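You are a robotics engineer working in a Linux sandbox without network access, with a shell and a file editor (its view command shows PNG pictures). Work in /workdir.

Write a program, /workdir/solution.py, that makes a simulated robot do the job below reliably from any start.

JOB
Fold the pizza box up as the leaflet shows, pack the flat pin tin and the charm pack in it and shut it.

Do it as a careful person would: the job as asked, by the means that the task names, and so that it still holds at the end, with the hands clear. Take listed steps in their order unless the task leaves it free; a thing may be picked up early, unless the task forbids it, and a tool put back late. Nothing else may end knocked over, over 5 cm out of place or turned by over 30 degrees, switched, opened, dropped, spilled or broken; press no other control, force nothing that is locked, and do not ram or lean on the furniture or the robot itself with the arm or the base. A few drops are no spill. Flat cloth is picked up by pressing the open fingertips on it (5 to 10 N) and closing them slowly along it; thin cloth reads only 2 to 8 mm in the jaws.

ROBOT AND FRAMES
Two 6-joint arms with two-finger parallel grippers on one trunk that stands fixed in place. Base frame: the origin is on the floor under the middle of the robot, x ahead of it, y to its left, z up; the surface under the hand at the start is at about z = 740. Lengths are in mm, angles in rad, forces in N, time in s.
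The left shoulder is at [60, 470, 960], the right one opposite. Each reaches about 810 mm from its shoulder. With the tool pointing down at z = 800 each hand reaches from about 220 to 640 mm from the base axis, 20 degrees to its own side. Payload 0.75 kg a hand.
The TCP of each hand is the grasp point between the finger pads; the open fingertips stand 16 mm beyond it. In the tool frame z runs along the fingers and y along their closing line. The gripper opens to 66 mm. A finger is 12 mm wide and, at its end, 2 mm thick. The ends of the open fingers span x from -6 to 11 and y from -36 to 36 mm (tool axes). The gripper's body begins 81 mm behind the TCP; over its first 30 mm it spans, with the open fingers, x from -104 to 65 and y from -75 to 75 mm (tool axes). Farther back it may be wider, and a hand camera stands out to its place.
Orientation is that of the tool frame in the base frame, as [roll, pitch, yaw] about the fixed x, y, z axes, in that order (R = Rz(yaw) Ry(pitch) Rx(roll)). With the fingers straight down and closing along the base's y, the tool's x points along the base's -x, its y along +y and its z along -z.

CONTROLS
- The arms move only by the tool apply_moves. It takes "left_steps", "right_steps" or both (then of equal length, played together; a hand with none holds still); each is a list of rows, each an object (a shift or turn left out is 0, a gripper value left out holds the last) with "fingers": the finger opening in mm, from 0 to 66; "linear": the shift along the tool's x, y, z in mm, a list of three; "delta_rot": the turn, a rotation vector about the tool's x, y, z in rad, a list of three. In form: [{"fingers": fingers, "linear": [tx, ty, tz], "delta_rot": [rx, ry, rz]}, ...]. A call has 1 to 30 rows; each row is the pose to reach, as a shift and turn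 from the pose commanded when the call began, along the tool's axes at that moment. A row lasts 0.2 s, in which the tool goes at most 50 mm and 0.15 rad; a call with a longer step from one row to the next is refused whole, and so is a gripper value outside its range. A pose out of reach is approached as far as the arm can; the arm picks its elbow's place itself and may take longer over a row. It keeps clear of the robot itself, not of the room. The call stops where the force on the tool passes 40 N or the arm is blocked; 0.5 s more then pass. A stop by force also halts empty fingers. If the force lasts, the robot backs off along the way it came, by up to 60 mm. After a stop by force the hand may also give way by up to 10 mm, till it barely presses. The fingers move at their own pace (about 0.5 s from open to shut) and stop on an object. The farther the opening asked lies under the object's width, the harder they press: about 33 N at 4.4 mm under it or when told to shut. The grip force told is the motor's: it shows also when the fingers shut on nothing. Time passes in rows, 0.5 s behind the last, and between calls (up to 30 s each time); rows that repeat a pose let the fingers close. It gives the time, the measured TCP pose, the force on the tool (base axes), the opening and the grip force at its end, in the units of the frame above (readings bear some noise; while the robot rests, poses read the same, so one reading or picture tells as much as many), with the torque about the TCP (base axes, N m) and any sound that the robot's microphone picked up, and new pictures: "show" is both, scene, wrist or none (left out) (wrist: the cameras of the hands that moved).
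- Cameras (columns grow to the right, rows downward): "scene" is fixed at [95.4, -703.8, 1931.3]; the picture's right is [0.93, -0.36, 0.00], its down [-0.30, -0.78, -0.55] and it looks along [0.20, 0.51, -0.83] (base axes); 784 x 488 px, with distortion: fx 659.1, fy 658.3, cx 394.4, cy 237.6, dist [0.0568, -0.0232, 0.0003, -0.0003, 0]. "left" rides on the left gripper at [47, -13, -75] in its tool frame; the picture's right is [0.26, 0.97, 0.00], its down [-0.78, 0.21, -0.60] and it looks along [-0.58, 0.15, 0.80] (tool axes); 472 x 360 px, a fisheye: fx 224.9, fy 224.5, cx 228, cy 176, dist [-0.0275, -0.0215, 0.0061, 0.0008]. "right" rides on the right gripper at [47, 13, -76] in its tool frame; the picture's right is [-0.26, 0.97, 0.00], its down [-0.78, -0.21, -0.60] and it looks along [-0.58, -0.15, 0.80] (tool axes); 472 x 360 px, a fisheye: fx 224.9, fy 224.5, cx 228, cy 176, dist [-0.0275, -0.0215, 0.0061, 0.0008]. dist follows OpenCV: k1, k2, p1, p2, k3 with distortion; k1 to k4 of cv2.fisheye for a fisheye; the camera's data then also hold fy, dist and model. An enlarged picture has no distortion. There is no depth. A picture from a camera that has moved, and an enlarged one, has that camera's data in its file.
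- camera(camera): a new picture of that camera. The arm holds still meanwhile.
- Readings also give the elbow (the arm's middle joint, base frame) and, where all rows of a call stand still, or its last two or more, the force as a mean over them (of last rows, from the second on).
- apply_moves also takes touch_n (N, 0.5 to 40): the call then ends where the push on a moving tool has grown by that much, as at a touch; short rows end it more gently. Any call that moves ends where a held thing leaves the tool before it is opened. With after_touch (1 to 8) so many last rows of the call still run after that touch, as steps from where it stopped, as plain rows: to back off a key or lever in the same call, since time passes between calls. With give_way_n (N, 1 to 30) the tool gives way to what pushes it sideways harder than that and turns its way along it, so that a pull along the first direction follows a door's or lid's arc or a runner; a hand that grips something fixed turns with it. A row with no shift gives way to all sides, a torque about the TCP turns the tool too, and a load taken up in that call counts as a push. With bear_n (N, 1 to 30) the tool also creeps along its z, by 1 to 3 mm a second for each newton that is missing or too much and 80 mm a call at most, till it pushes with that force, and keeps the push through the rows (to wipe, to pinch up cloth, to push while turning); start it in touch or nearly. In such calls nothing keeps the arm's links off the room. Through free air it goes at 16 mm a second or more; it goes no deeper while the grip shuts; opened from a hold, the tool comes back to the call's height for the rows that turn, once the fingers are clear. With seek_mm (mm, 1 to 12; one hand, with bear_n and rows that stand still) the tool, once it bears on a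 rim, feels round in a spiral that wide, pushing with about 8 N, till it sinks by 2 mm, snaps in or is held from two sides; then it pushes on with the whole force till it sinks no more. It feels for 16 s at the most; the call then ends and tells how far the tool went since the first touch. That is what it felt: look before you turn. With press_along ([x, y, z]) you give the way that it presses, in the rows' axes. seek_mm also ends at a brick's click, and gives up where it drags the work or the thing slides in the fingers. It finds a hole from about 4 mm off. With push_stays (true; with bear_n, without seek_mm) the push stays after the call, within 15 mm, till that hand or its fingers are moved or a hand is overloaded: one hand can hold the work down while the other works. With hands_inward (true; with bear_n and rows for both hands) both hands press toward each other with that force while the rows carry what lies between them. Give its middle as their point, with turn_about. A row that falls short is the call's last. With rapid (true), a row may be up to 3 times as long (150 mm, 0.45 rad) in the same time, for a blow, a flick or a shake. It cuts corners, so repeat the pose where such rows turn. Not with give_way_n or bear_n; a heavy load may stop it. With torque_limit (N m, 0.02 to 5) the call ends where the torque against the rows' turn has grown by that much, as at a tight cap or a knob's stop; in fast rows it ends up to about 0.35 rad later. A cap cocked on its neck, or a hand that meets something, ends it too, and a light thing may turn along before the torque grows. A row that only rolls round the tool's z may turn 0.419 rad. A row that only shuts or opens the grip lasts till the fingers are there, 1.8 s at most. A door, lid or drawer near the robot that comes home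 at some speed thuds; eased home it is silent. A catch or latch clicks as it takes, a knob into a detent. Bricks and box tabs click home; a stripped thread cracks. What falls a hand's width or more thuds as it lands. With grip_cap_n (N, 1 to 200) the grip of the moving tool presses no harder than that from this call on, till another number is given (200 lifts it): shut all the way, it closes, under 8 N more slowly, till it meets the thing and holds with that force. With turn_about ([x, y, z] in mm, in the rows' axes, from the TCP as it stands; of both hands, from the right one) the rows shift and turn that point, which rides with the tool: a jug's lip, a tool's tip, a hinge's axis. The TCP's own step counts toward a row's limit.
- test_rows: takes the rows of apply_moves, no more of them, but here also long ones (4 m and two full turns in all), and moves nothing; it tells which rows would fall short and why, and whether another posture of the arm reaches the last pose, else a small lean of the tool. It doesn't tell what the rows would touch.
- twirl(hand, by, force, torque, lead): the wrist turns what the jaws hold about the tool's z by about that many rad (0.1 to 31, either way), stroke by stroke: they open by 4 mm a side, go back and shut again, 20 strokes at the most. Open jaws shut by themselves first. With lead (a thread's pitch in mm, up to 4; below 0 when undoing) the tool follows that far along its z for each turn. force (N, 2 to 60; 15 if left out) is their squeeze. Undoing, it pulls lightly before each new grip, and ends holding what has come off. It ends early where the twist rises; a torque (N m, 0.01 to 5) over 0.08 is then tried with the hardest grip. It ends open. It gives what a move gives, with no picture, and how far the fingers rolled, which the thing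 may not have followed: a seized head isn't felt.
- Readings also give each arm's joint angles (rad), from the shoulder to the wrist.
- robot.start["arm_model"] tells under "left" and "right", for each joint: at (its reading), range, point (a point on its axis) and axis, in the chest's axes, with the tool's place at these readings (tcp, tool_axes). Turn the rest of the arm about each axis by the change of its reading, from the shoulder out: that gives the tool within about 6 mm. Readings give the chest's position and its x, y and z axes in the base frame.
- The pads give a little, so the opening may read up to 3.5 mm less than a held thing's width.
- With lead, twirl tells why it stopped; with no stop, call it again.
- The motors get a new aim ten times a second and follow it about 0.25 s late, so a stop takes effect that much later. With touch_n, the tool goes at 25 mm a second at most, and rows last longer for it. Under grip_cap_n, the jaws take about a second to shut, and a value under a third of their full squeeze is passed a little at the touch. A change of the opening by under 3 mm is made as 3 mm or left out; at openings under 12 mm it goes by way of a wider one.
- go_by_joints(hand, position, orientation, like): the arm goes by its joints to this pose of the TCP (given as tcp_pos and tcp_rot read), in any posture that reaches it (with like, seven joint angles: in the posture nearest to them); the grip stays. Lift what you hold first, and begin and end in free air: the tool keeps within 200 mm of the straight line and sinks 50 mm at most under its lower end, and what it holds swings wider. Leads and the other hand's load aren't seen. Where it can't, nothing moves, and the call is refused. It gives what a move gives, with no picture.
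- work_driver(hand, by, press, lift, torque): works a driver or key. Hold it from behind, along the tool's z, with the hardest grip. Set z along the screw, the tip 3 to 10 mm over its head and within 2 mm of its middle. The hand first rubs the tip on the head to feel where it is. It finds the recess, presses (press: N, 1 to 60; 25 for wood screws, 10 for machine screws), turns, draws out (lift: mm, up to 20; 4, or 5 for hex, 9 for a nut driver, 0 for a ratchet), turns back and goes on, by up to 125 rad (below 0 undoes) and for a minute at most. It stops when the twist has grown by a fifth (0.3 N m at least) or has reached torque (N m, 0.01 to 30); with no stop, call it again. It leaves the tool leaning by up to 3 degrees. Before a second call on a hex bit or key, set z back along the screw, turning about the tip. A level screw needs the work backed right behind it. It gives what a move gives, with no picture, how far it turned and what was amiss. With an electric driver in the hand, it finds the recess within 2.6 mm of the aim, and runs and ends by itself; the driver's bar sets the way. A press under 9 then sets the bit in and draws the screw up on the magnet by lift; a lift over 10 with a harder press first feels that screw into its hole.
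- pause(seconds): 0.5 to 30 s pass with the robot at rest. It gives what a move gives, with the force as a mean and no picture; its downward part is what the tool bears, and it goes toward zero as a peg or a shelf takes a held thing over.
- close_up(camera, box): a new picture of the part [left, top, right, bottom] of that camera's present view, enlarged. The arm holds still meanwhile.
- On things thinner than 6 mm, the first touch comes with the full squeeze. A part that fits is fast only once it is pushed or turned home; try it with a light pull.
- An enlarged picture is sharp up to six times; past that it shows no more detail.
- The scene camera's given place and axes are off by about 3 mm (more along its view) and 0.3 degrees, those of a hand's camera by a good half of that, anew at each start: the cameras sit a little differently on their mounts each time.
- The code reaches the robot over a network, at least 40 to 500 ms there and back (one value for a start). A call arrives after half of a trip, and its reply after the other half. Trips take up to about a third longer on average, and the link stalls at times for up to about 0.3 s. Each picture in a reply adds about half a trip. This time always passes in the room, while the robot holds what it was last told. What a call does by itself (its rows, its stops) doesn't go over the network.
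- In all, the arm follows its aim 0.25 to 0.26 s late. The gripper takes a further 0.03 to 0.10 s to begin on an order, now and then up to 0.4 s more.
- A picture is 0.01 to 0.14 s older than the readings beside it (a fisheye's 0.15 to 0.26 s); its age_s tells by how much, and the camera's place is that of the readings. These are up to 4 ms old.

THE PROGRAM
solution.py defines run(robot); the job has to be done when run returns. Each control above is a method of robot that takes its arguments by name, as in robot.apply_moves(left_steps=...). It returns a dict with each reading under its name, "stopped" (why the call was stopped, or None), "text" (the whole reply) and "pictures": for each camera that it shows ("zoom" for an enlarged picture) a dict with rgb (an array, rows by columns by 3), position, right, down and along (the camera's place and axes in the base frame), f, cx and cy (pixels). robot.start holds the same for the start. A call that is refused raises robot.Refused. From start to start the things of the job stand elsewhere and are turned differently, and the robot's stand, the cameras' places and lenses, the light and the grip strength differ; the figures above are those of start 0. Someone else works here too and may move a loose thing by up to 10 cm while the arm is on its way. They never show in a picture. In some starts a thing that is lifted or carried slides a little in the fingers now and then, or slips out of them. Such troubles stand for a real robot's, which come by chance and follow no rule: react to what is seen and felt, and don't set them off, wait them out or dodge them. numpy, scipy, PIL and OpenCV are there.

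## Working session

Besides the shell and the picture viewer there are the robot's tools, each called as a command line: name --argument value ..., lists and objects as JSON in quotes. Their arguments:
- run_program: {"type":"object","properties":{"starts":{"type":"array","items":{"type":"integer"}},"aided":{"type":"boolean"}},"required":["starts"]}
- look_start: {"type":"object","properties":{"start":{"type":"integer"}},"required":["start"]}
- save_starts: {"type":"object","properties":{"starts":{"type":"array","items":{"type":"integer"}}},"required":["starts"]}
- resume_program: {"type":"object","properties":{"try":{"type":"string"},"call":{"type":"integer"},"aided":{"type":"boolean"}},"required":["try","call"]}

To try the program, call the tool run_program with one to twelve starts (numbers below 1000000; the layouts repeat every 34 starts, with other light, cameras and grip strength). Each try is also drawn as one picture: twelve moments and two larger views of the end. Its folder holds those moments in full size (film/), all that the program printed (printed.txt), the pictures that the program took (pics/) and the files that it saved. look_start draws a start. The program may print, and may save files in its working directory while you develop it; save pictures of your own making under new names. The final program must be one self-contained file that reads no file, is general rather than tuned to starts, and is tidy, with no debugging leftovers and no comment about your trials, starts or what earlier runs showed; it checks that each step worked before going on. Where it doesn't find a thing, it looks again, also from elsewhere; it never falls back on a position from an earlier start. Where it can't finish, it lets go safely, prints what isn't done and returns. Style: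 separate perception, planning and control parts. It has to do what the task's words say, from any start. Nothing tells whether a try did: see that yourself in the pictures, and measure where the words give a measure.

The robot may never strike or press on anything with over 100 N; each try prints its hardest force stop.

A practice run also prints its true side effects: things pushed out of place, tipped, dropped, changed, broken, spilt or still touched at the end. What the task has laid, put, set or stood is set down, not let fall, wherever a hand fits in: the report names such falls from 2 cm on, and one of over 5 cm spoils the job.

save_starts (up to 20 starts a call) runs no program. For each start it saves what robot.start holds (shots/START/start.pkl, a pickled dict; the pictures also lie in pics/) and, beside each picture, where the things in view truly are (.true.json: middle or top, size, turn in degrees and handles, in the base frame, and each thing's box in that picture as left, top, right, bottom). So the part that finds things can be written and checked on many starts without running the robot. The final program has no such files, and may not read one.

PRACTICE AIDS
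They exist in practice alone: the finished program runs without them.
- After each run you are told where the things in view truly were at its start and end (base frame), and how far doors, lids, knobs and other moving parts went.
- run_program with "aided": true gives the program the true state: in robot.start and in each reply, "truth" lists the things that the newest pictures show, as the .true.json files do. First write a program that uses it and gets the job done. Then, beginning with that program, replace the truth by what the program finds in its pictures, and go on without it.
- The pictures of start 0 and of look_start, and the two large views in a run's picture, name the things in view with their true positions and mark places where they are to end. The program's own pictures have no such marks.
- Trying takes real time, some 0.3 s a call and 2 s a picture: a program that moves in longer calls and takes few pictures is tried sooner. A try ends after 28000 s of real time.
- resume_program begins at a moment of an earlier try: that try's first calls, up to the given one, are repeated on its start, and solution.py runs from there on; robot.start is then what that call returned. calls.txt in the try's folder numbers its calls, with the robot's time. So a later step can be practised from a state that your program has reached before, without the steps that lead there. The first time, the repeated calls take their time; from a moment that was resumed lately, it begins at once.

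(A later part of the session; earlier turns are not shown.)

```bash
cd /workdir && sed -n 293,442p src/d_plan.py
```

```text
                return stance.step(at, np.interp(fold, (50, 100, 150), (tilt0, 0, -12)), np.interp(fold, (95, 125), (66, 0)), **more)
            over = [step(start - 28, pace=15)] + [step(a, pace=8) for a in np.linspace(start - 15, target, 20)] + [Step(wait=1)]
            back = [step(a, 77, pace=12) for a in np.linspace(target, rest_after(target) - 15, 8)]
            return [over[0].moved(70 * Z + s * 22 * X)], over, back + [back[-1].moved(80 * Z + end * 30 * Y, 20)]

        def best():
            return first_in_reach(arm, (plan(*p) for p in ((30, 16), (24, 16), (18, 16), (30, 10), (35, 6), (40, 3), (45, 0), (52, 0))))
        self.approach(arm, best()[0][0])
        _, over, back = best()
        self.move(arm, *over, grip_cap_n=25)
        if norm(arm.miss()) > 12:
            raise Stopped('the finger did not get round with the ear')
        self.move(arm, *back)
        self.stand_back(arm, back=0)
        self.review(arm, {ear: 87, side: 74})

    def roll_over(self, entry):
        """Gets a finger under the lifted front strip, stands the front wall up and rolls the strip over the ears."""
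        arm, names = self.left, ('front wall', 'wall top', 'inner wall')

        def step(folds, lever=36., force=0., **more):
            total, folds = sum(folds), dict(zip(names, folds))
            at, R = BOX.place('inner wall', vec(np.interp(total, (30, 75), (entry, -10)), 152.5 + lever if total > 77 else 200, -1.2), folds)
            at = np.maximum(at + 1.2 * Y - (total <= 77) * vec(0, 2.5, 11), (-np.inf, -np.inf, 4))
            # The outer finger keeps clear at first: a wall that is pushed past upright levers the ears away.
            span = max(BOX.place('front wall', vec(0, 149, 0), folds)[0][1] + np.interp(total, (85, 105, 205, 240), (2, 16, 16, 4)) - at[1], 0)
            tilt = np.clip(np.arctan2(at[2] - 28, span), 0, rad(35)) if total > 120 else rad(35)
            return Stance(Y, -X, np.interp(total, (100, 200), (8, 28)), 8).step(
                at, deg(tilt), min(span / np.cos(tilt), 66), -1, push=force * np.minimum(R @ Z + Y * np.interp(total, (110, 140), (0, .5)), (1, np.interp(total, (205, 240), (0, -.2)), 1)), **more)
        self.approach(arm, step([self.fold(n) for n in names]).moved(20 * Y + 60 * Z))
        wall, top, inner = now = [self.fold(n) for n in names]
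        self.move(arm, step(now).moved(14 * Y, 15), step(now).moved(5 * Y, 10),
                  *[step((a, top + 6, inner + 6), pace=8) for a in np.linspace(wall, 90, 18)], grip_cap_n=200)
        # The wall top has to fold first and press the ears down: so the finger pushes close to it before it slides on.
        keys = [(top + 6, inner + 6, 36, 4), (top / 2 + 40, inner + 10, 20, 10), (70, inner + 8, 12, 17),
                (95, inner + 8, 12, 22), (95, inner / 2 + 35, 24, 13), (92, 62, 36, 9)]
        level, down = ([step((90, *k[:2]), *k[2:], pace=7) for a, b in zip(part, part[1:]) for k in np.linspace(a, b, 6)[1:]]
                       for part in (keys[:4], keys[3:]))
        self.move(arm, *level, Step(wait=2))
        self.move(arm, *down)
        if norm(arm.miss()) > 15:
            raise Stopped('the strip did not roll over')

    def latch(self):
        """Squeezes the rolled wall low down till its tabs are over their slots, and rocks the grip to work them in."""
        arm = self.left

        def step(tilt, thickness=10., **more):
            at = vec(-10, 98, 51) - 34 * vec(0, np.sin(rad(tilt)), np.cos(rad(tilt)))
            return Stance(Y, -X, 28 - .7 * tilt, 8).step(at, tilt, thickness - 34 * np.sin(rad(tilt)), pace=6, **more)
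        self.park(self.right)
        for _ in range(3):
            self.move(arm, step(-15, 27), Step(fingers=0, wait=4), step(0, fingers=0, push=-4 * Z, wait=1))
            if arm.opening < 10.5:
                break
        self.move(arm, step(-20, fingers=0, push=-14 * Z, wait=2), Step(fingers=30, push=self.NO_PUSH, wait=2),
                  step(0, 30).moved(10 * Y, 8), step(0, 30).moved(10 * Y + 60 * Z, 15))
        self.park(arm)
        self.review(arm, {'front wall': 90, 'wall top': 78, 'inner wall': 101, 'side+': 89, 'side-': 89}, 1.5)

    def press_wall(self, x):
        """Presses the latched front wall home with the back of a finger, laid across it."""
        arm, step = self.left, self.BEFORE.step((x, 78, 52.5), 55, 0, pace=3)
        self.approach(arm, step.moved(60 * Z))
        self.move(arm, step.moved(8 * Z, 10), step, Step(push=-25 * Z, wait=2))
        self.move(arm, Step(push=self.NO_PUSH), step.moved(15 * Z, 8), step.moved(70 * Z))
        self.review(arm, {'front wall': 90, 'wall top': 90, 'inner wall': 90}, 1.)

    def twist(self, name, point, heading, closing, lower_lid):
        """Takes a panel on the rim of the lifted lid by its faces and turns it up about its crease."""
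        arm, target = self.right, 118.

        def step(fold, level=1., out=0., **more):
            folds = {'back wall': self.fold('back wall') * level, 'lid': self.fold('lid') * level, name: fold}
            at, R = BOX.place(name, point - out * heading, folds)
            return Step(at, R @ frame(heading, closing), point=vec(5, 0, FINGER_END), **more)

        def level(fold):
            return np.interp(fold, (20, 100), (1, 0)) if lower_lid else 1
        self.rig.go(arm, step(self.fold(name), out=80, fingers=40))
        start, rest = self.fold(name), rest_after(target) - 4
        self.move(arm, step(start, out=45, pace=15), step(start, pace=8), Step(fingers=0, wait=4), grip_cap_n=200)
        if not 1.2 < arm.opening < 5:
            raise Stopped('the jaws missed the card')
        self.move(arm, *[step(a, level(a), pace=16) for a in np.linspace(start, target, 18)], Step(wait=1))
        self.move(arm, *[step(a, level(target), pace=18) for a in np.linspace(target, rest, 8)], Step(fingers=24, wait=2),
                  step(rest, level(target), 45, pace=10), step(rest, level(target), 90))
        self.stand_back(arm)
        self.review(arm, {name: rest, 'lid': 6 if lower_lid else self.fold('lid') - 2})

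    def under_lid(self, wall, lid, reach, off=1.5, ahead=0., up=0., pace=8.):
        """The step that puts the shut fingers under the lid, that far from its crease."""
        at, R = BOX.place('lid', vec(0, -146 - reach, -off), {'back wall': wall, 'lid': lid})
        at[2] = max(at[2], 2.6)
        tilt = min(np.interp(at[2], (2, 20, 45, 60), (49, 57, 66, 70)), np.interp(wall + lid, (110, 180), (70, 25)))
        return self.BEHIND.step(at, tilt, 0, push=ahead * Y + up * R @ Z, pace=pace)

    def raise_lid(self):
        """Gets under the lid's end, lifts it and stands the back wall up by the lid's root."""
        arm, step = self.right, self.under_lid
        self.approach(arm, step(0, 0, 250, -100))
        self.move(arm, step(0, 0, 235, -14, pace=15), step(0, 0, 228, -5, pace=4), step(0, 0, 222, pace=4),
                  step(0, 0, 182, pace=5), step(0, 0, 176, ahead=4, pace=3))
        self.move(arm, *[step(0, a, np.interp(a, (15, 45, 65), (176, 165, 140)), ahead=np.interp(a, (10, 35), (3, 1)), pace=10)
                         for a in np.r_[2:21:1.5, 24:67:4]])
        self.move(arm, *[step(0, 67, reach, up=100 / reach, pace=10) for reach in (110, 80, 60, 45, 32)],
                  *[step(a, np.interp(a, (0, 20, 45, 72), (67, 58, 48, 41)), 32, up=4, pace=5) for a in np.linspace(0, 70, 13)])
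        self.move(arm, step(50, 35, 32), step(25, 30, 40, 15), step(25, 30, 70, 40, pace=15), step(25, 30, 150, 110, pace=20))
        self.release(self.left, {'back wall': 24, 'lid': 18})

    @staticmethod
    def on_lid(wall, lid, reach, off=0.):
        return BOX.place('lid', vec(0, -146 - reach, -off), {'back wall': wall, 'lid': lid})[0]

    def straddle(self, upper, lower, ahead, down=0., pace=4.):
        """The step that puts one fingertip on the back wall and the other one on the lid."""
        span = upper - lower
        return self.BEHIND.step(lower, deg(np.arctan2(span[2], span[1])), min(norm(span), 66), push=ahead * Y - down * Z, pace=pace)

    def pitch_lid(self, gape, ahead, down, span=66.):
        """The step in which the open fingers, with the lower one where it is on the back wall, keep the lid that far from shut."""
        lower, reaches = vec(0, -98, np.clip(self.right.pose()[0][2], 26, 46)), (25, 45, 70)
        reach = np.interp(span, [norm(self.on_lid(90, 90 - gape, r) - lower) for r in reaches], reaches)
        return self.straddle(self.on_lid(90, 90 - gape, reach), lower, ahead, down)

    def felt_gape(self):
        """How far the lid is from shut, by the upper finger that lies on it."""
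        lower, R = self.right.pose()
        span = lower - 2 * self.right.point[1] * R[:, 1] - self.on_lid(90, 70, 0)
        return deg(np.arctan2(span[2], span[1]))

    def on_flap(self, gape, flap, tilt, off=0., inward=0., down=0., pace=4.):
        """The step that puts a pad on the outside of the flap."""
        at, R = BOX.place('flap', vec(0, -357.7, -off), {'back wall': 90, 'lid': 90 - gape, 'flap': flap})
        return self.BEFORE.step(at, tilt, 50, push=inward * R @ Z - down * Z, pace=pace)

    def lower_lid(self):
        """Against a finger before the front wall, stands the back wall up and brings the wings down into the box."""
        left, right, stop = self.left, self.right, self.BEFORE.step((0, 100, 38), 58, 0, pace=4)
        self.approach(left, stop.moved(vec(0, 50, 70)))
        self.move(left, stop.moved(12 * Y, 15), stop)
        wall, lid = self.fold('back wall'), self.fold('lid')
        self.rig.go(right, self.BEHIND.step((0, -385, 40), 60, 0))
        self.move(right, self.under_lid(wall, lid, 55, 40, pace=20), self.under_lid(wall, lid, 35, 10), self.under_lid(wall, lid, 32, pace=4))
        rise = []
        for a, b in np.linspace((wall, lid), (90, 42), 14):
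            upper, tilt = self.on_lid(a, b, 32, 1.5), rad(np.interp(a, (75, 90), (66, 63)))
            lower = upper - np.interp(a, (40, 65), (.01, 50)) * vec(0, np.cos(tilt), np.sin(tilt))
            rise.append(self.straddle(upper, lower, np.interp(a, (30, 90), (2, 6)), pace=5))
        self.rig.play({right: rise, left: [Step(wait=8), Step(push=-2 * Y, wait=3), Step(push=-5 * Y)]})
```

```bash
cd /workdir && cat mk.sh mx.sh lg.sh sm.sh; cat dev/aid.py; cat dev/x23.py
```

```text
#!/bin/sh
# mk.sh FIRST LAST [RUN STATE]
cd /workdir; S=""; if [ -n "$3" ]; then python3 st.py $3 $4; S=dev/state.py; fi
cat src/a_geom.py src/b_see.py src/c_ctl.py src/d_plan.py dev/dbg.py $S dev/aid.py > solution.py; echo "FIRST,LAST='$1','$2'" >> solution.py; python3 -m py_compile solution.py
#!/bin/sh
# mx.sh RUN STATE FILE
cd /workdir; python3 st.py $1 $2; cat src/a_geom.py src/b_see.py src/c_ctl.py src/d_plan.py dev/dbg.py dev/state.py dev/aid.py $3 > solution.py; python3 -m py_compile solution.py
#!/bin/sh
# lg.sh RUN [all]
d=$(ls -d /workdir/runs/$1* | head -1)
if [ -n "$2" ]; then cut -c1-170 $d/log.txt; else grep -v -E '^#[0-9]+ [lr] (go|hold|park)' $d/log.txt | grep -v -E 'T \[[^]]*\] [-0-9.]+ $' | cut -c1-170; fi
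#!/bin/sh
# sm.sh RUN : notable lines
for d in /workdir/runs/$1*; do echo "## $(basename $d)"; python3 - $d/log.txt <<'PY'
import sys,re
for l in open(sys.argv[1]):
    l=l.rstrip(); m=re.search(r' q([\d.]+)(?: h([\d.]+))?',l); e=re.search(r'E \[([^]]*)\]',l)
    if m:
        E=[abs(float(x)) for x in e[1].split()] if e else [0,0,0]
        big=[x for x in re.findall(r'[a-z][a-z ]+[+-]?=-?\d+\([+-]\d+\)',l) if abs(int(x[x.index('(')+1:-1]))>5]
        if float(m[1])<.55 or (m[2] and float(m[2])<.53) or max(E[:2])>3.5 or E[2]>1.2 or 'ALT' in l or (big and m[2]): print((l[:e.end()] if e else l),*big)
    elif l.startswith(('PRINT','{','<run','Assert')) or re.match(r'\w+Error',l): print(l[:230 if l[0]=='{' else 150])
    elif l.startswith('== state'): last=l
print(last)
PY
done
def caller(): return next(f.function for f in inspect.stack(0)[2:] if f.function not in ('approach','review','look','picture','release'))
def tell_err(w,things,head):
    try: pose,ang=true_state(things)
    except Exception: log(head); return None,None
    F=w.folds(); d={k:v for k,v in ang.items() if abs(v-SEEN.get(k,0))>2.5}; SEEN.update(d)
    log(head,f'T {pose[:2].round()} {deg(pose[2]):.1f} E {(w.x[40:43]-pose-getattr(w,'gauge',0))*(1,1,57.3)}',' '.join(f'{k}={v:.0f}({F[k]-v:+.0f})' for k,v in ang.items() if k in d or (abs(F[k]-v)>4.5 and tname(k) in things and k not in w.fast)))
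    if 'calibrate' in head and len(SHOTS)>5: w.gauge=w.x[40:43]-pose
    return pose,ang
_picture=Moves.picture
def picture(self,arm):
    things={}
    if 'truth' in self.rig.robot.start: things.update({x['name'].replace('pizza box ',''):x for x in self.rig.call('camera',camera='scene')['truth']})
    v=_picture(self,arm); things.update({x['name'].replace('pizza box ',''):x for x in self.rig.reply.get('truth') or []}); w=self.world
    SHOTS.append(dict(n=NCALL[0],tag=caller(),hand=arm.name,pic=v.data,q=arm.q,x=w.x.copy(),P=w.P.copy(),fast=set(w.fast),opening=arm.opening,truth=things,qs={b.name:b.q for b in self.rig.arms})); return v
Moves.picture=picture
_follow=World.follow_box
BAD=[0]
def follow(self,name,q,view,**kw):
    t=time.process_time(); fit=_follow(self,name,q,view,**kw); s=SHOTS[-1]; s['kw']=kw; d=list(kw.get('doubted',()))
    s['pose'],s['angles']=tell_err(self,s['truth'],f"  #{NCALL[0]} S{len(SHOTS)-1} {s['tag']} {name[0]} n{len(fit.hits)} q{fit.share():.2f}"+(f' h{fit.share(d[0]):.2f}' if len(d)==1 else '')+('' if fit.as_expected else ' ALT'))
    F=self.folds()
    if not s['truth'] and d: log('     ',self.x[40:43]*(1,1,57.3),' '.join(f'{k}={v:.0f}' for k,v in F.items() if k in d or k in kw.get('expected',())))
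    if s['angles']:
        BAD[0]=BAD[0]+1 if any(abs(F[k]-v)>22 and tname(k) in s['truth'] for k,v in s['angles'].items()) else 0
        assert BAD[0]<6,'lost'
    return fit
World.follow_box=follow
_find_things=find_things
def find_things(view,pose):
    r=_find_things(view,pose); T=SHOTS[-1]['truth']
    log(f'  #{NCALL[0]} S{len(SHOTS)-1} things',[round(float(d[0]),2) for d in find_things.debug],[(t.name,p.round().tolist())+(((p-T[t.name]['centre'])[:2].round(1).tolist(),round((deg(np.arctan2(R[1,0],R[0,0]))-T[t.name]['yaw']+45)%90-45)) if t.name in T else ()) for t,(p,R) in r.items()]); return r
_print=print
def print(*a,**k):
    if not k: log('PRINT',*a); PRINTS.append(a); assert len(PRINTS)!=7,'troubles'
    _print(*(a if k else [str(a[0])[:110]]),**k)
PRINTS=[]
def finish(self): self.let_go(); self.rig.call('pause',seconds=10); self.look(self.left); log({k:round(v) for k,v in self.world.folds().items()})
Job.finish=finish
STAGES='calibrate survey fold_sides fold_ears fold_front fold_lid_rim fold_back pack_things shut finish'.split()
def run(robot):
    job=restore(robot,Job) if 'STATE' in globals() else Job(robot)
    if 'STATE' not in globals(): job.rig.reply=robot.start
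    try:
        for name in STAGES[STAGES.index(FIRST):STAGES.index(LAST)+1]:
            log('=====',name); getattr(job,name)(); keep(job,name)
    except Exception: log(traceback.format_exc()); _print(traceback.format_exc()[-70:]); save()
class Exp(Job):
    def peek(self):
        r=self.rig.call('camera',camera='left'); a=true_state(TRUTH)[1]; log('     ',[a[k] for k in ('front wall','wall top','inner wall','front ear-','front ear+','side-','side+')])
    def roll_over(self,entry):
        keep(self,'preroll'); mv=self.move
        def move(arm,*steps,**kw):
            if kw or len(steps)<8: mv(arm,*steps,**kw); self.peek(); return
            for i in range(0,len(steps),2): mv(arm,*steps[i:i+2]); self.peek()
        self.move=move
        try: super().roll_over(entry)
        finally: self.move=mv
        keep(self,'rolled')
    def recover(self): raise Unfinished
def run(robot):
    job=restore(robot,Exp)
    try:
        for n in ('fold_front',): log('=====',n); getattr(job,n)(); keep(job,n)
    except Exception: log(traceback.format_exc()[-50:]); save()
```

```bash
cd /workdir && ./lg.sh 095_start30 all | sed -n '/===== fold_back/,$p' | cut -c1-260 | head -70
```

```text
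===== fold_back
#294 l go [ 0. 42. 78.] err [ 0.  -0.4  1.9] F [ 2. -2.  4.] o 43.9
  #296 S63 hold l n278 q0.86 T [407. -51.] -2.1 E [-0.7  0.6  0. ] 
#297 l hold [ 0. 42.  3.] err [ 3.5 -1.7  0.3] F [-11.  11.  21.] o 43.5
#298 r go [  -0. -396.  100.] err [0.1 1.3 0.8] F [ 4. -1.  3.] o 0.0
  #300 S64 raise_lid r n328 q0.59 T [406. -48.] -2.2 E [-0.9 -2.4 -0. ] 
#301 r raise_lid [   0. -322.    3.] err [-1.7  0.  -1.5] F [ 9. -5. -9.] o 0.0
#303 r raise_lid [   0. -211.  127.] err [-0.8 -1.2 -2.1] F [-4. -2. -6.] o 0.0
#305 r raise_lid [   0. -104.   79.] err [ 3.7  0.2 -1. ] F [-2. -5. -6.] o 0.0
#306 r raise_lid [   0. -319.   81.] err [-0.9 -0.5  0.6] F [-3.  2. -7.] o 0.0
#307 l release [ 0. 42. 93.] err [ 2.2 -1.9  3.1] F [-2.  0. -9.] o 43.9
  #309 S65 raise_lid l n316 q0.81 h0.91 T [405. -80.] -2.7 E [ 0.6 29.5  0.8] back wall=65(-45) lid=14(+1)
== state fold_back at call 309 clock 638.0
===== pack_things
#310 l go [-69. 379.  86.] err [-1.1  4.1 -1.9] F [ 1. -1.  5.] o 65.8
  #312 S66 things [0.97, 0.93] [('flat pin tin', [348.0, 334.0, 762.0], [-2.5, 2.0], 0), ('charm pack', [443.0, 356.0, 762.0], [1.0, 1.5], -1)]
#313 l pack [-69. 382.   4.] err [ 1.6 -1.3  6.2] F [-11.   8.  24.] o 66.0
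#314 l pack [-69. 382.  12.] err [-3.4 -1.3 -1. ] F [ 3.  0. -2.] o 47.4
#315 l pack [-38.  -0.   6.] err [-1.4 -0.9  0.1] F [-10.  15.   7.] o 47.4
#316 l pack [  0.  45. 125.] err [-3.9 -6.3  1.4] F [ 4. -6. -5.] o 66.0
  #318 S67 pack l n399 q0.79 T [405. -47.] -1.6 E [-0.8  0.1 -0. ] back wall=21(-1)
  #320 S68 things [0.98, 0.44] [('flat pin tin', [366.0, -47.0, 762.0], [-0.5, 5.0], -1)]
#321 l go [ 29. 404.  86.] err [-1.9 -2.1  0.6] F [ 3. -2.  6.] o 66.0
  #323 S69 things [0.36, 0.94] [('charm pack', [443.0, 355.0, 762.0], [0.0, 1.0], -1)]
#324 l pack [ 29. 402.   4.] err [ 1.6 -1.4  6.7] F [-16.   7.  22.] o 65.5
#325 l pack [ 29. 402.  12.] err [-0.6 -1.1 -0.1] F [ 9. -2. -8.] o 0.0
PRINT Trying again to pack the charm pack: the jaws missed the charm pack
#326 l back_out [ 29. 402.  12.] err [-1.8 -1.5 -0.8] F [ 4. -2. -8.] o 8.0
#327 l go [-20. 270. 150.] err [-0.2 -1.1  1.2] F [-11.   6.  -2.] o 65.6
#328 r back_out [  -2. -322.   81.] err [-1.1 -1.   0.9] F [-2.  1. -0.] o 8.0
#329 r back_out [  -2. -385.   96.] err [-2.3 -2.2 -1.2] F [-4.  2. -7.] o 8.0
#330 r go [ -20. -395.  150.] err [-0.3 -1.9 -0.7] F [12. -1. -1.] o 66.0
  #332 S70 take_stock l n524 q0.74 h0.60 T [405. -47.] -1.6 E [-0.6  0.8 -0.2] 
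  #334 S71 take_stock r n167 q0.84 h0.80 T [405. -47.] -1.6 E [-0.4  0.7 -0.2] 
#335 l go [ 27. 401.  86.] err [ 1.  -1.3  1.5] F [ 2. -1.  5.] o 65.6
  #337 S72 things [0.13, 0.12] []
#338 l go [ 16. 336. 200.] err [ 0.7 -1.4 -0.8] F [-13.   6.  -4.] o 65.6
  #340 S73 things [0.94, 0.86] [('flat pin tin', [370.0, -42.0, 762.0], [2.5, 9.5], -1), ('charm pack', [371.0, 336.0, 762.0], [-1.0, 1.5], -2)]
#341 l go [-44. 380.  86.] err [ 0.1 -0.3  1.5] F [ 2. -0.  5.] o 65.6
  #343 S74 things [0.36, 0.93] [('charm pack', [371.0, 336.0, 762.0], [-1.0, 1.5], 2)]
#344 l pack [-44. 380.   4.] err [-0.3 -1.2  6.4] F [-17.   7.  28.] o 65.8
#345 l pack [-44. 380.  12.] err [-1.6 -1.4 -0.1] F [ 5. -2. -0.] o 55.1
#346 l pack [33. -0.  6.] err [ 1.6 -2.2  1.6] F [ 2. -3.  4.] o 55.1
#347 l pack [  0.  45. 125.] err [-2.5 -2.3  0.4] F [ 14. -15.  -1.] o 65.1
  #349 S75 pack l n431 q0.83 T [406. -47.] -1.8 E [-0.6  0.4 -0. ] 
  #351 S76 things [0.96, 0.9] [('flat pin tin', [368.0, -48.0, 762.0], [0.0, 3.5], 0), ('charm pack', [440.0, -48.0, 762.0], [-1.0, 2.5], 0)]
== state pack_things at call 351 clock 733.9
===== shut
#352 l go [  0. 150. 108.] err [ 0.3 -0.6  1.3] F [12. -5. -8.] o 0.3
  #354 S77 lower_lid l n330 q0.85 T [406. -47.] -1.8 E [-0.7  0.3 -0. ] 
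#355 l lower_lid [  0. 100.  38.] err [ 0.   0.7 -0.9] F [-9.  7.  6.] o 0.3
#356 r go [   0. -385.   40.] err [ 0.5 -0.1  0.8] F [-8.  4.  7.] o 0.0
  !#357 stopped in row 12 (right hand): the force on the tool passed its limit | row 12 (right hand): the force on the tool passed its limit at 40 N (the readings are fro
#357 r lower_lid [  16. -216.   29.] err [0. 0. 0.] F [ 4. -2. -0.] o 0.0
PRINT Trying again to shut the lid: stopped in row 12 (right hand): the force on the tool passed its limit at 40 N (the readings are from after the stop); the commanded p
#358 r back_out [  16. -216.   29.] err [ 1.4 -0.7  0.1] F [-8. -2.  5.] o 8.0
#359 r back_out [  16. -385.   44.] err [ 1.5 -0.7 -1. ] F [-8.  5.  5.] o 8.0
#360 r go [ -20. -395.  150.] err [-1.3 -1.3 -0.2] F [11. -1. -1.] o 66.0
#362 l back_out [ 14. 114.  35.] err [ 0.7  0.3 -1.6] F [-8.  6.  7.] o 8.5
#363 l go [-20. 270. 150.] err [ 1.7 -0.6  0.6] F [14. -7. -2.] o 66.0
  #366 S78 take_stock l n470 q0.82 h0.78 ALT T [420. -30.] -2.2 E [-1.3 -0.2  0. ] back wall=10(-6) lid=11(+8)
  #368 S79 take_stock r n363 q0.59 h0.64 T [420. -30.] -2.2 E [-2.  -0.2  0.5] 
#369 r go [  0. -62.  78.] err [ 1.4 -0.  -2.8] F [-2. -4.  3.] o 66.0
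  #371 S80 drag r n274 q0.75 T [420. -30.] -2.2 E [-1.2  0.7 -0. ] 
#372 r drag [  0. -62.   3.] err [1.9 0.2 6.3] F [ 8.  5. 20.] o 66.0
#373 r drag [-12. -79. 113.] err [ 2.8 -0.4  3.5] F [-2. -1. -7.] o 66.0
  #375 S81 drag r n299 q0.72 T [412. -37.] -1.4 E [-1.4 -0.7  0. ] 
#376 r go [  0. -62.  78.] err [-0.8  1.1  2.2] F [3. 4. 4.] o 66.0
  #378 S82 drag r n273 q0.76 T [412. -37.] -1.3 E [-1.1 -0.  -0.2] 
#379 r drag [  0. -62.   3.] err [-1.4  0.6  0.3] F [ 6.  6. 13.] o 66.0
```

```bash
cd /workdir && cat dev/dbg.py; cat st.py; cat mont.py; ls runs/095_start30 runs/095_start30/pics | head -60
```

```text
# ---- development helpers
import pickle, time, traceback, inspect
from collections import namedtuple
np.set_printoptions(precision=1, suppress=True, linewidth=170)
LOG=open('log.txt','w')
def log(*a): print(*a,file=LOG,flush=True)
TRUTH={}; SEEN={}; NCALL=[0]; SHOTS=[]; MOVES=[]; CLOCK=[0]
def note(r):
    for x in r.get('truth') or []: TRUTH[x['name'].replace('pizza box ','')]=x
_call=Rig.call
def call(self,control,**kw):
    r=_call(self,control,**kw); NCALL[0]+=1; note(r); self.reply=r; CLOCK[0]=r.get('clock',CLOCK[0])
    extra=' | '.join(l for l in r['text'].split('\n') if not l.startswith(('clock','left_','right_','chest','left joints','right joints','stops so far')))
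    if r.get('stopped') or (extra and control not in ('camera','close_up')): log(f'  !#{NCALL[0]}',(r.get('stopped') or '')[:70],'|',extra[-150:])
    return r
Rig.call=call
_play=Rig.play
def play(self,plans,**kw):
    tag=next((f.function for f in inspect.stack(0)[1:] if f.function not in ('move','play')),'')
    try: _play(self,plans,**kw)
    finally:
        for a in plans:
            F=vec(*self.reply.get(a.name+'_wrist_force',[0,0,0]))
            MOVES.append(dict(n=NCALL[0],tag=tag,hand=a.name,q=a.q,goal=a.goal,way=a.way,trim=a.trim,cmd=a.chain.inverse(*a.command,a.q),push=a.push,F=F,point=a.point))
            log(f"#{NCALL[0]} {a.name[0]} {tag} {a.aim()[0].round()} err {a.miss()} F {F.round()} o {a.opening}")
Rig.play=play
def save():
    for s in SHOTS:
        if 'rgb' in s['pic']: s['pic']=dict(s['pic']); s['pic']['png']=cv2.imencode('.png',np.asarray(s['pic'].pop('rgb')),[cv2.IMWRITE_PNG_COMPRESSION,1])[1].tobytes()
    pickle.dump(SHOTS,open('shots.pkl','wb')); pickle.dump(MOVES,open('moves.pkl','wb'))
def keep(job,name):
    w=job.world
    pickle.dump(dict(n=NCALL[0],world={k:v for k,v in vars(w).items() if k!='chains'},arms=[{k:v for k,v in vars(a).items() if k not in ('world','chain')} for a in job.rig.arms],truth=dict(TRUTH),
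        job={k:({tuple(t):p for t,p in v.items()} if k=='things' else v) for k,v in vars(job).items() if k not in ('world','rig','left','right','move')}),open(f'state_{name}.pkl','wb')); log(f'== state {name} at call {NCALL[0]} clock {CLOCK[0]}'); save()
def restore(robot,cls):
    import base64,zlib
    d=pickle.loads(zlib.decompress(base64.b64decode(STATE))); w=World(); vars(w).update(d['world']); rig=Rig.__new__(Rig); rig.robot,rig.world,rig.reply,rig.clicks=robot,w,robot.start,0
    rig.arms=[]
    for s in d['arms']:
        a=Arm.__new__(Arm); a.lost=False; vars(a).update(s); a.world=w; a.chain=w.chains[a.name]; rig.arms.append(a)
    job=cls.__new__(cls); vars(job).update(d['job']); job.world,job.rig,job.move=w,rig,rig.move; job.left,job.right=rig.arms; NCALL[0]=d['n']; TRUTH.update(d['truth']); return job
def tname(n):
    s={'+':'left ','-':'right '}.get(n[-1],''); n=n.rstrip('+-')
    return s+{'wing':'lid wing','flap':'lid flap','base':'pizza box'}.get(n,n)
def true_state(things):
    ang={n:TRUTH[tname(n)]['now'] if tname(n) in TRUTH else 0. for n in BOX.parent}
    poses=BOX.poses(ang); A=[];C=[]
    for n in BOX.names:
        if tname(n) in things:
            ol=BOX.outline[n]; c=np.r_[(ol.min(0)+ol.max(0))/2,1.5]; A.append((poses[n][0]@c+poses[n][1])[:2]); C.append(things[tname(n)]['centre'][:2])
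    A=np.array(A); C=np.array(C,float); a=A-A.mean(0); c=C-C.mean(0)
    yaw=np.arctan2((a[:,0]*c[:,1]-a[:,1]*c[:,0]).sum(),(a*c).sum())
    return np.r_[C.mean(0)-rot_z(yaw)[:2,:2]@A.mean(0),yaw],ang
def tell(pose,ang):
    d={k:v for k,v in ang.items() if abs(v-SEEN.get(k,0))>1.5}; SEEN.update(d)
    log(f'  #{NCALL[0]} T {pose[:2]} {deg(pose[2]):.1f}',' '.join(f'{k}={v}' for k,v in d.items()))
import sys,glob,base64,zlib,pickle
f=sorted(glob.glob(f'/workdir/runs/{sys.argv[1]}*/state_{sys.argv[2]}.pkl'))[0]; b=open(f,'rb').read()
open('/workdir/dev/state.py','w').write('STATE=%r\n'%base64.b64encode(zlib.compress(b)).decode()); print(f.split('/')[-2],'call',pickle.loads(b)['n'])
import sys,glob
from PIL import Image,ImageDraw
run=sorted(glob.glob('runs/'+sys.argv[1]+'*'))[0]; pat=sys.argv[2] if len(sys.argv)>2 else '*'
fs=sorted(f for p in pat.split(',') for f in glob.glob(f'{run}/pics/{p}.png'))
cols=int(sys.argv[3]) if len(sys.argv)>3 else 4; w=int(sys.argv[4]) if len(sys.argv)>4 else 472; h=int(w*.7)
W=Image.new('RGB',(w*cols,h*((len(fs)+cols-1)//cols)))
for i,f in enumerate(fs):
    im=Image.open(f).convert('RGB'); s=min(w/im.width,h/im.height); im=im.resize((int(im.width*s),int(im.height*s)),Image.LANCZOS); ImageDraw.Draw(im).text((3,3),f.split('/')[-1][:-4],fill=(255,0,0)); W.paste(im,(w*(i%cols),h*(i//cols)))
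W.save('m0.png')
runs/095_start30:
calls.txt
film
film.png
log.txt
moves.pkl
pics
printed.txt
shots.pkl
solution.py
state_calibrate.pkl
state_fold_back.pkl
state_fold_ears.pkl
state_fold_front.pkl
state_fold_lid_rim.pkl
state_fold_sides.pkl
state_pack_things.pkl
state_survey.pkl

runs/095_start30/pics:
000_left.json
000_left.png
000_right.json
000_right.png
000_scene.json
000_scene.png
003_scene.json
003_scene.png
007_scene.json
007_scene.png
008_left.json
008_left.png
010_scene.json
010_scene.png
011_left.json
011_left.png
013_scene.json
013_scene.png
014_left.json
014_left.png
018_scene.json
018_scene.png
019_right.json
019_right.png
021_scene.json
021_scene.png
022_right.json
022_right.png
024_scene.json
024_scene.png
025_right.json
025_right.png
027_scene.json
027_scene.png
028_left.json
028_left.png
032_scene.json
032_scene.png
033_right.json
033_right.png
```

```bash
cd /workdir && ./lg.sh 095_start18 all | sed -n '/===== fold_back/,$p' | cut -c1-200 | grep -v ' pack \| things' | head -50; echo; ./lg.sh 095_start10 all | sed -n '/===== fold_back/,$p' | cut -c1-200 | grep -v ' pack \| things' | head -50
```

```text
===== fold_back
#299 l go [-0. 42. 78.] err [ 1.   0.7 -0.3] F [ 2. -3.  4.] o 43.9
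  #301 S64 hold l n272 q0.89 T [399. -50.] 0.7 E [ 0.6  2.6 -0.4] 
#302 l hold [-0. 42.  3.] err [ 2.6 -1.6  0.2] F [-9.  9. 22.] o 43.9
#303 r go [  -0. -396.  100.] err [-0.5  1.2 -0.6] F [ 3. -2.  3.] o 0.0
  #305 S65 raise_lid r n332 q0.73 T [399. -47.] 0.4 E [ 0.4 -0.5 -0.5] 
#306 r raise_lid [   0. -322.    3.] err [-1.6  2.9 -0.6] F [10. -3. -9.] o 0.0
#308 r raise_lid [   0. -211.  127.] err [-1.3 -1.  -0.4] F [ 7. -2. -7.] o 0.0
#310 r raise_lid [   0. -104.   79.] err [ 0.7  0.6 -0.1] F [ 0. -3. -8.] o 0.0
#311 r raise_lid [   0. -319.   81.] err [ 0.8 -0.1 -1.1] F [-1.  2. -8.] o 0.0
#312 l release [ 0. 42. 93.] err [ 2.  -1.   4.9] F [-1. -0. -6.] o 43.9
  #314 S66 raise_lid l n322 q0.80 h0.87 T [400. -78.] -0.2 E [-0.2 34.   0.1] back wall=63(-43) lid=14(+0)
== state fold_back at call 314 clock 617.8
===== pack_things
#315 l go [ -4. 292.  86.] err [ 0.5 -0.9  0.7] F [ 2. -1.  6.] o 66.0
#326 l go [-62. 215.  86.] err [-0.3 -1.2  0.2] F [ 0. -2.  5.] o 66.0
== state pack_things at call 336 clock 659.5
===== shut
#337 l go [  0. 150. 108.] err [ 0.4 -0.6  1. ] F [ 9. -7. -7.] o 0.0
  #339 S73 lower_lid l n293 q0.83 T [400. -46.] 0.4 E [ 0.6  2.7 -0.5] 
#340 l lower_lid [  0. 100.  38.] err [ 1.3 -0.7 -0. ] F [-7.  7.  6.] o 0.0
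#341 r go [   0. -385.   40.] err [ 0.8  0.1 -0.3] F [-8.  4.  6.] o 0.0
#342 r lower_lid [   0. -171.   34.] err [ 1.1 -0.1  0.8] F [-7. -2.  6.] o 0.0
#343 r lower_lid [   0. -100.   32.] err [ 8.5 -6.7  3.3] F [ -2. -16.  -5.] o 49.0
#343 l lower_lid [  0. 100.  38.] err [ 6.1  4.9 -6.9] F [-4. 15.  1.] o 0.0
#344 r lower_lid [  0. -98.  36.] err [ 18.  -13.2   9.1] F [ -0. -24.   2.] o 64.4
#345 r lower_lid [  0. -98.  45.] err [ 28.9 -30.    4.2] F [ -3. -35.   8.] o 63.5
#346 l lower_lid [  0. 160. 163.] err [3.6 0.2 2.2] F [-2.  1. -7.] o 0.0
#346 r lower_lid [  0. -98.  46.] err [ 1.5 -0.2  0.7] F [-6. -6.  3.] o 65.5
  #348 S74 lower_lid l n235 q0.19 T [355.  -1.] 9.4 E [ 46.3 -42.7  -9.6] back ear-=90(-5) back ear+=90(-3) back wall=90(-0) lid=25(+44)
#349 l tuck_flap [  0. 100. 101.] err [ 2.8 -0.6  0.8] F [-8. 10.  3.] o 50.6
#350 l tuck_flap [ 0. 96. 97.] err [ 1.   0.3 -1.2] F [ 2. -2.  4.] o 50.6
#350 r tuck_flap [  0. -98.  46.] err [-1.2  2.4  0.4] F [-10.  -7.   2.] o 65.5
#351 l tuck_flap [ 0. 92. 93.] err [ 0.7  0.4 -1.2] F [ 2. -2.  4.] o 50.6
#351 r tuck_flap [  0. -98.  46.] err [-1.1  3.4  0.8] F [-10.  -8.   1.] o 65.5
#352 l tuck_flap [ 0. 88. 90.] err [ 0.3 -0.7 -0.6] F [ 2. -1.  4.] o 50.6
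#352 r tuck_flap [  0. -98.  46.] err [-1.2  3.5  0.8] F [-10.  -7.   2.] o 65.5
#353 l tuck_flap [ 0. 83. 88.] err [ 0.2 -1.8 -0.3] F [ 2. -1.  4.] o 50.6
#353 r tuck_flap [  0. -98.  46.] err [-2.1  5.   1.2] F [-5. -5.  3.] o 65.5
#354 l tuck_flap [ 0. 77. 87.] err [-0.5 -2.2  0.8] F [ 2. -2.  5.] o 50.6
#354 r tuck_flap [  0. -98.  46.] err [-2.1  5.   1.2] F [-5. -5.  3.] o 65.5
#355 l tuck_flap [ 0. 79. 78.] err [-0.4 -5.8  3.2] F [-7.  8.  4.] o 50.6
#355 r tuck_flap [  0. -98.  46.] err [-2.   5.2  0.4] F [-10.  -9.   2.] o 65.5
#356 l tuck_flap [ 0. 81. 70.] err [-1.1 -6.   2.5] F [-7.  8.  4.] o 50.6
#356 r tuck_flap [  0. -98.  46.] err [-1.9  4.9  0.8] F [-10.  -8.   1.] o 65.5
#357 l tuck_flap [ 0. 82. 61.] err [-0.9 -5.9  2.9] F [-8.  9.  3.] o 50.6
#357 r tuck_flap [  0. -98.  46.] err [-1.9  4.9  0.7] F [-11.  -9.   2.] o 65.5
#358 l tuck_flap [ 0. 83. 52.] err [-0.4 -6.6  3. ] F [-8.  9.  3.] o 50.6
#358 r tuck_flap [  0. -98.  46.] err [-2.1  5.7  0.6] F [-10. -11.   2.] o 65.5
#359 l tuck_flap [ 0. 98. 58.] err [ 1.1 -0.6  1.2] F [  9. -10.  -6.] o 50.6

===== fold_back
#279 l go [-0. 42. 78.] err [ 3.8 -2.1  4.7] F [ 2. -2.  5.] o 43.8
  #281 S60 hold l n273 q0.83 T [403. -46.] 0.1 E [ 1.5  2.2 -0.4] 
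#282 l hold [-0. 42.  3.] err [ 2.5 -0.5  0.2] F [-9.  8. 19.] o 43.8
#283 r go [   0. -396.  100.] err [-0.1  0.1  1.1] F [ 2. -1.  4.] o 0.0
  #285 S61 raise_lid r n329 q0.57 T [402. -42.] 0.2 E [ 0.3  2.2 -0.2] 
#286 r raise_lid [   0. -322.    3.] err [-0.6 -1.9 -1.2] F [ 2. -7. -6.] o 0.0
#288 r raise_lid [   0. -211.  127.] err [-0.9  0.1 -2.1] F [ 5. -3. -8.] o 0.0
#290 r raise_lid [   0. -104.   79.] err [-0.2  0.3 -1.5] F [-2. -5. -7.] o 0.0
#291 r raise_lid [   0. -319.   81.] err [-0.5  2.3 -1. ] F [-3.  2. -8.] o 0.0
#292 l release [ 2. 38. 93.] err [1.6 0.2 0.9] F [ 0. -0. -6.] o 43.8
  #294 S62 raise_lid l n329 q0.76 h0.77 T [403. -76.] 0.7 E [ 1.1 36.5 -0.9] back wall=68(-47) lid=14(+1)
== state fold_back at call 294 clock 607.9
===== pack_things
#295 l go [-92. 239.  86.] err [-0.9 -0.1  2.1] F [ 2. -1.  5.] o 65.9
#306 l go [-67. 330.  86.] err [ 1.6  1.1 -0.6] F [0. 0. 4.] o 65.9
== state pack_things at call 316 clock 654.4
===== shut
#317 l go [ -0. 150. 108.] err [ 0.1 -0.  -0.1] F [ 9. -5. -8.] o 0.3
  #319 S69 lower_lid l n325 q0.77 T [402. -41.] 0.2 E [ 1.9  2.1 -0.5] 
#320 l lower_lid [ -0. 100.  38.] err [ 0.2 -0.3  0.3] F [-8.  7.  6.] o 0.3
#321 r go [   0. -385.   40.] err [-1.7 -0.4  0.9] F [-8.  4.  6.] o 0.0
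  !#322 stopped in row 13 (right hand): the force on the tool passed its limit | row 13 (right hand): the force on the tool passed its limit at 42 N (the readings are fro
#322 r lower_lid [  16. -211.   39.] err [0. 0. 0.] F [ 0. -2.  2.] o 0.0
PRINT Trying again to shut the lid: stopped in row 13 (right hand): the force on the tool passed its limit at 42 N (the readings are from after the stop); the commanded p
#323 r back_out [  16. -211.   39.] err [ 0.5 -0.2  0.1] F [-10.  -5.   9.] o 8.0
#324 r back_out [  16. -385.   54.] err [-1.9  1.1  0.1] F [-10.   4.   6.] o 8.0
#325 r go [ -20. -395.  150.] err [-0.9 -0.1  0.1] F [12. -1. -2.] o 65.9
#327 l back_out [ 11. 110.  36.] err [ 1.1 -0.9  0.5] F [-8.  6.  5.] o 8.6
#328 l go [-20. 270. 150.] err [-0.8 -1.6  1.1] F [11. -7. -1.] o 65.9
  #331 S70 take_stock l n520 q0.78 h0.67 T [410. -32.] 0.3 E [ 1.2  1.9 -0.8] lid=11(+1)
  #333 S71 take_stock r n201 q0.67 h0.77 T [410. -32.] 0.3 E [ 1.3  1.9 -0.5] 
#334 l go [ -0. 150. 108.] err [ 1.2 -0.5  0.1] F [1. 1. 3.] o 0.0
  #336 S72 lower_lid l n329 q0.81 T [410. -32.] 0.3 E [ 1.4  1.7 -0.4] 
#337 l lower_lid [ -0. 100.  38.] err [1.  0.6 1.1] F [-8.  6.  6.] o 0.0
#338 r go [   0. -385.   40.] err [ 0.6 -1.2  1. ] F [-9.  4.  5.] o 0.0
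#339 r lower_lid [   0. -172.   32.] err [ 0.8 -1.2  0.6] F [-8. -3.  6.] o 0.0
#340 r lower_lid [   0. -100.   32.] err [0.8 2.6 1.6] F [-4. -5. -4.] o 49.6
#340 l lower_lid [ -0. 100.  38.] err [-1.1 -3.8  0.6] F [-6.  5.  5.] o 0.0
#341 r lower_lid [ -0. -98.  34.] err [-0.1  3.3  0.9] F [-2. -4. -7.] o 65.9
#342 r lower_lid [ -0. -98.  35.] err [0.5 1.6 0.8] F [-2. -6. -5.] o 65.6
#343 l lower_lid [ -0. 160. 163.] err [-0.   0.5 -1.6] F [-2. -1. -8.] o 0.0
#343 r lower_lid [ -0. -98.  36.] err [ 1.7 -0.  -0.2] F [-4. -3. -4.] o 65.9
  #345 S73 lower_lid l n194 q0.48 T [419.  46.] -0.0 E [ -7.7 -76.   -0. ] back ear-=88(-1) back wall=68(+22) lid=54(+16)
  !#346 stopped in row 8 (left hand): the force on the tool passed its limit a | n row 8 (left hand): the force on the tool passed its limit at 40 N (the readings are fro
#346 l tuck_flap [ 28. 143. 128.] err [0. 0. 0.] F [ 8. -4. -0.] o 50.6
PRINT Trying again to shut the lid: stopped in row 8 (left hand): the force on the tool passed its limit at 40 N (the readings are from after the stop); the commanded pos
#347 l back_out [ 28. 143. 128.] err [ 0.   0.2 -0.3] F [-2.  6.  1.] o 58.9
#348 l go [-20. 270. 150.] err [-0.7 -0.9  1.8] F [11. -6. -1.] o 65.9
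#350 r back_out [  13. -112.   38.] err [1.2 3.4 2.3] F [-3. -2. -4.] o 65.9
```

```bash
cd /workdir && ls runs/095_start18/pics | tail -40 | tr '\n' ' '; python3 mont.py 095_start18 '338_*,339_*,347_*,348_*' 2 800
```

```text
358_scene.json 358_scene.png 359_left.json 359_left.png 360_scene.json 360_scene.png 361_left.json 361_left.png 363_scene.json 363_scene.png 364_left.json 364_left.png 372_scene.json 372_scene.png 373_left.json 373_left.png 389_scene.json 389_scene.png 390_left.json 390_left.png 391_scene.json 391_scene.png 392_left.json 392_left.png 394_scene.json 394_scene.png 395_left.json 395_left.png 397_scene.json 397_scene.png 398_left.json 398_left.png 403_scene.json 403_scene.png 404_left.json 404_left.png 405_scene.json 405_scene.png 406_right.json 406_right.png 
```

View /workdir/m0.png

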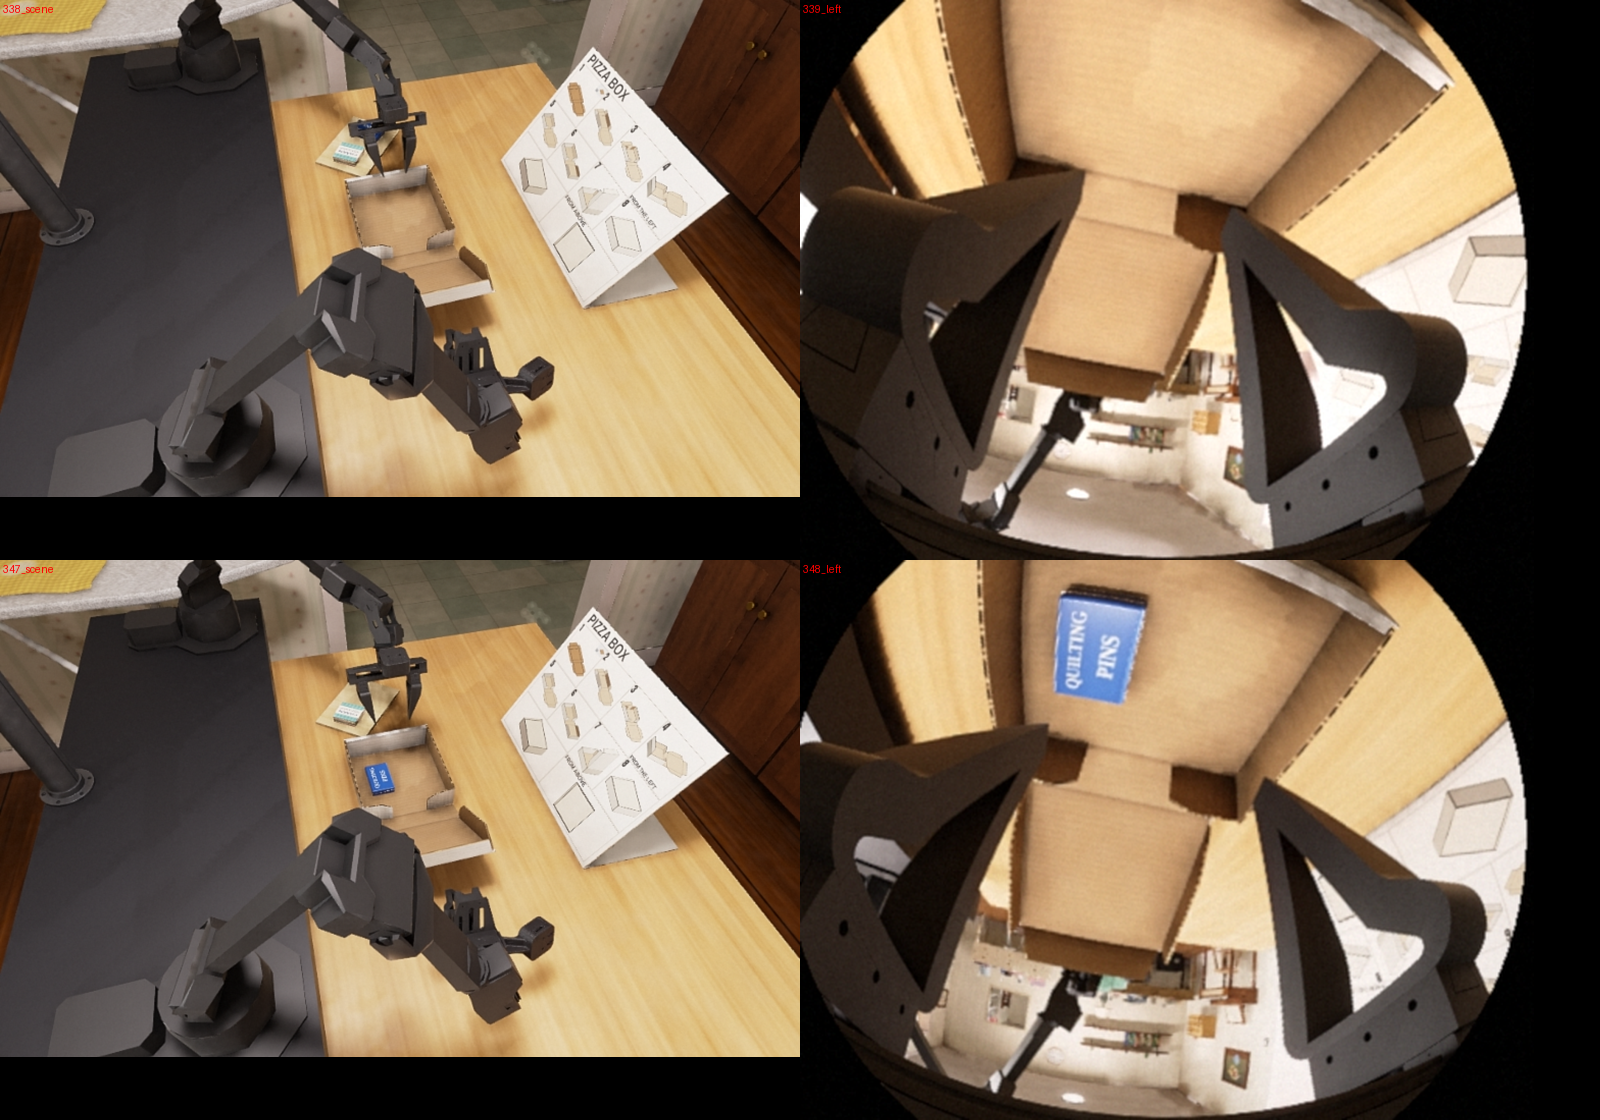

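```bash
cd /workdir && python3 mont.py 095_start18 '363_*,364_*,372_*,373_*' 2 800
```

```text
(no output)
```

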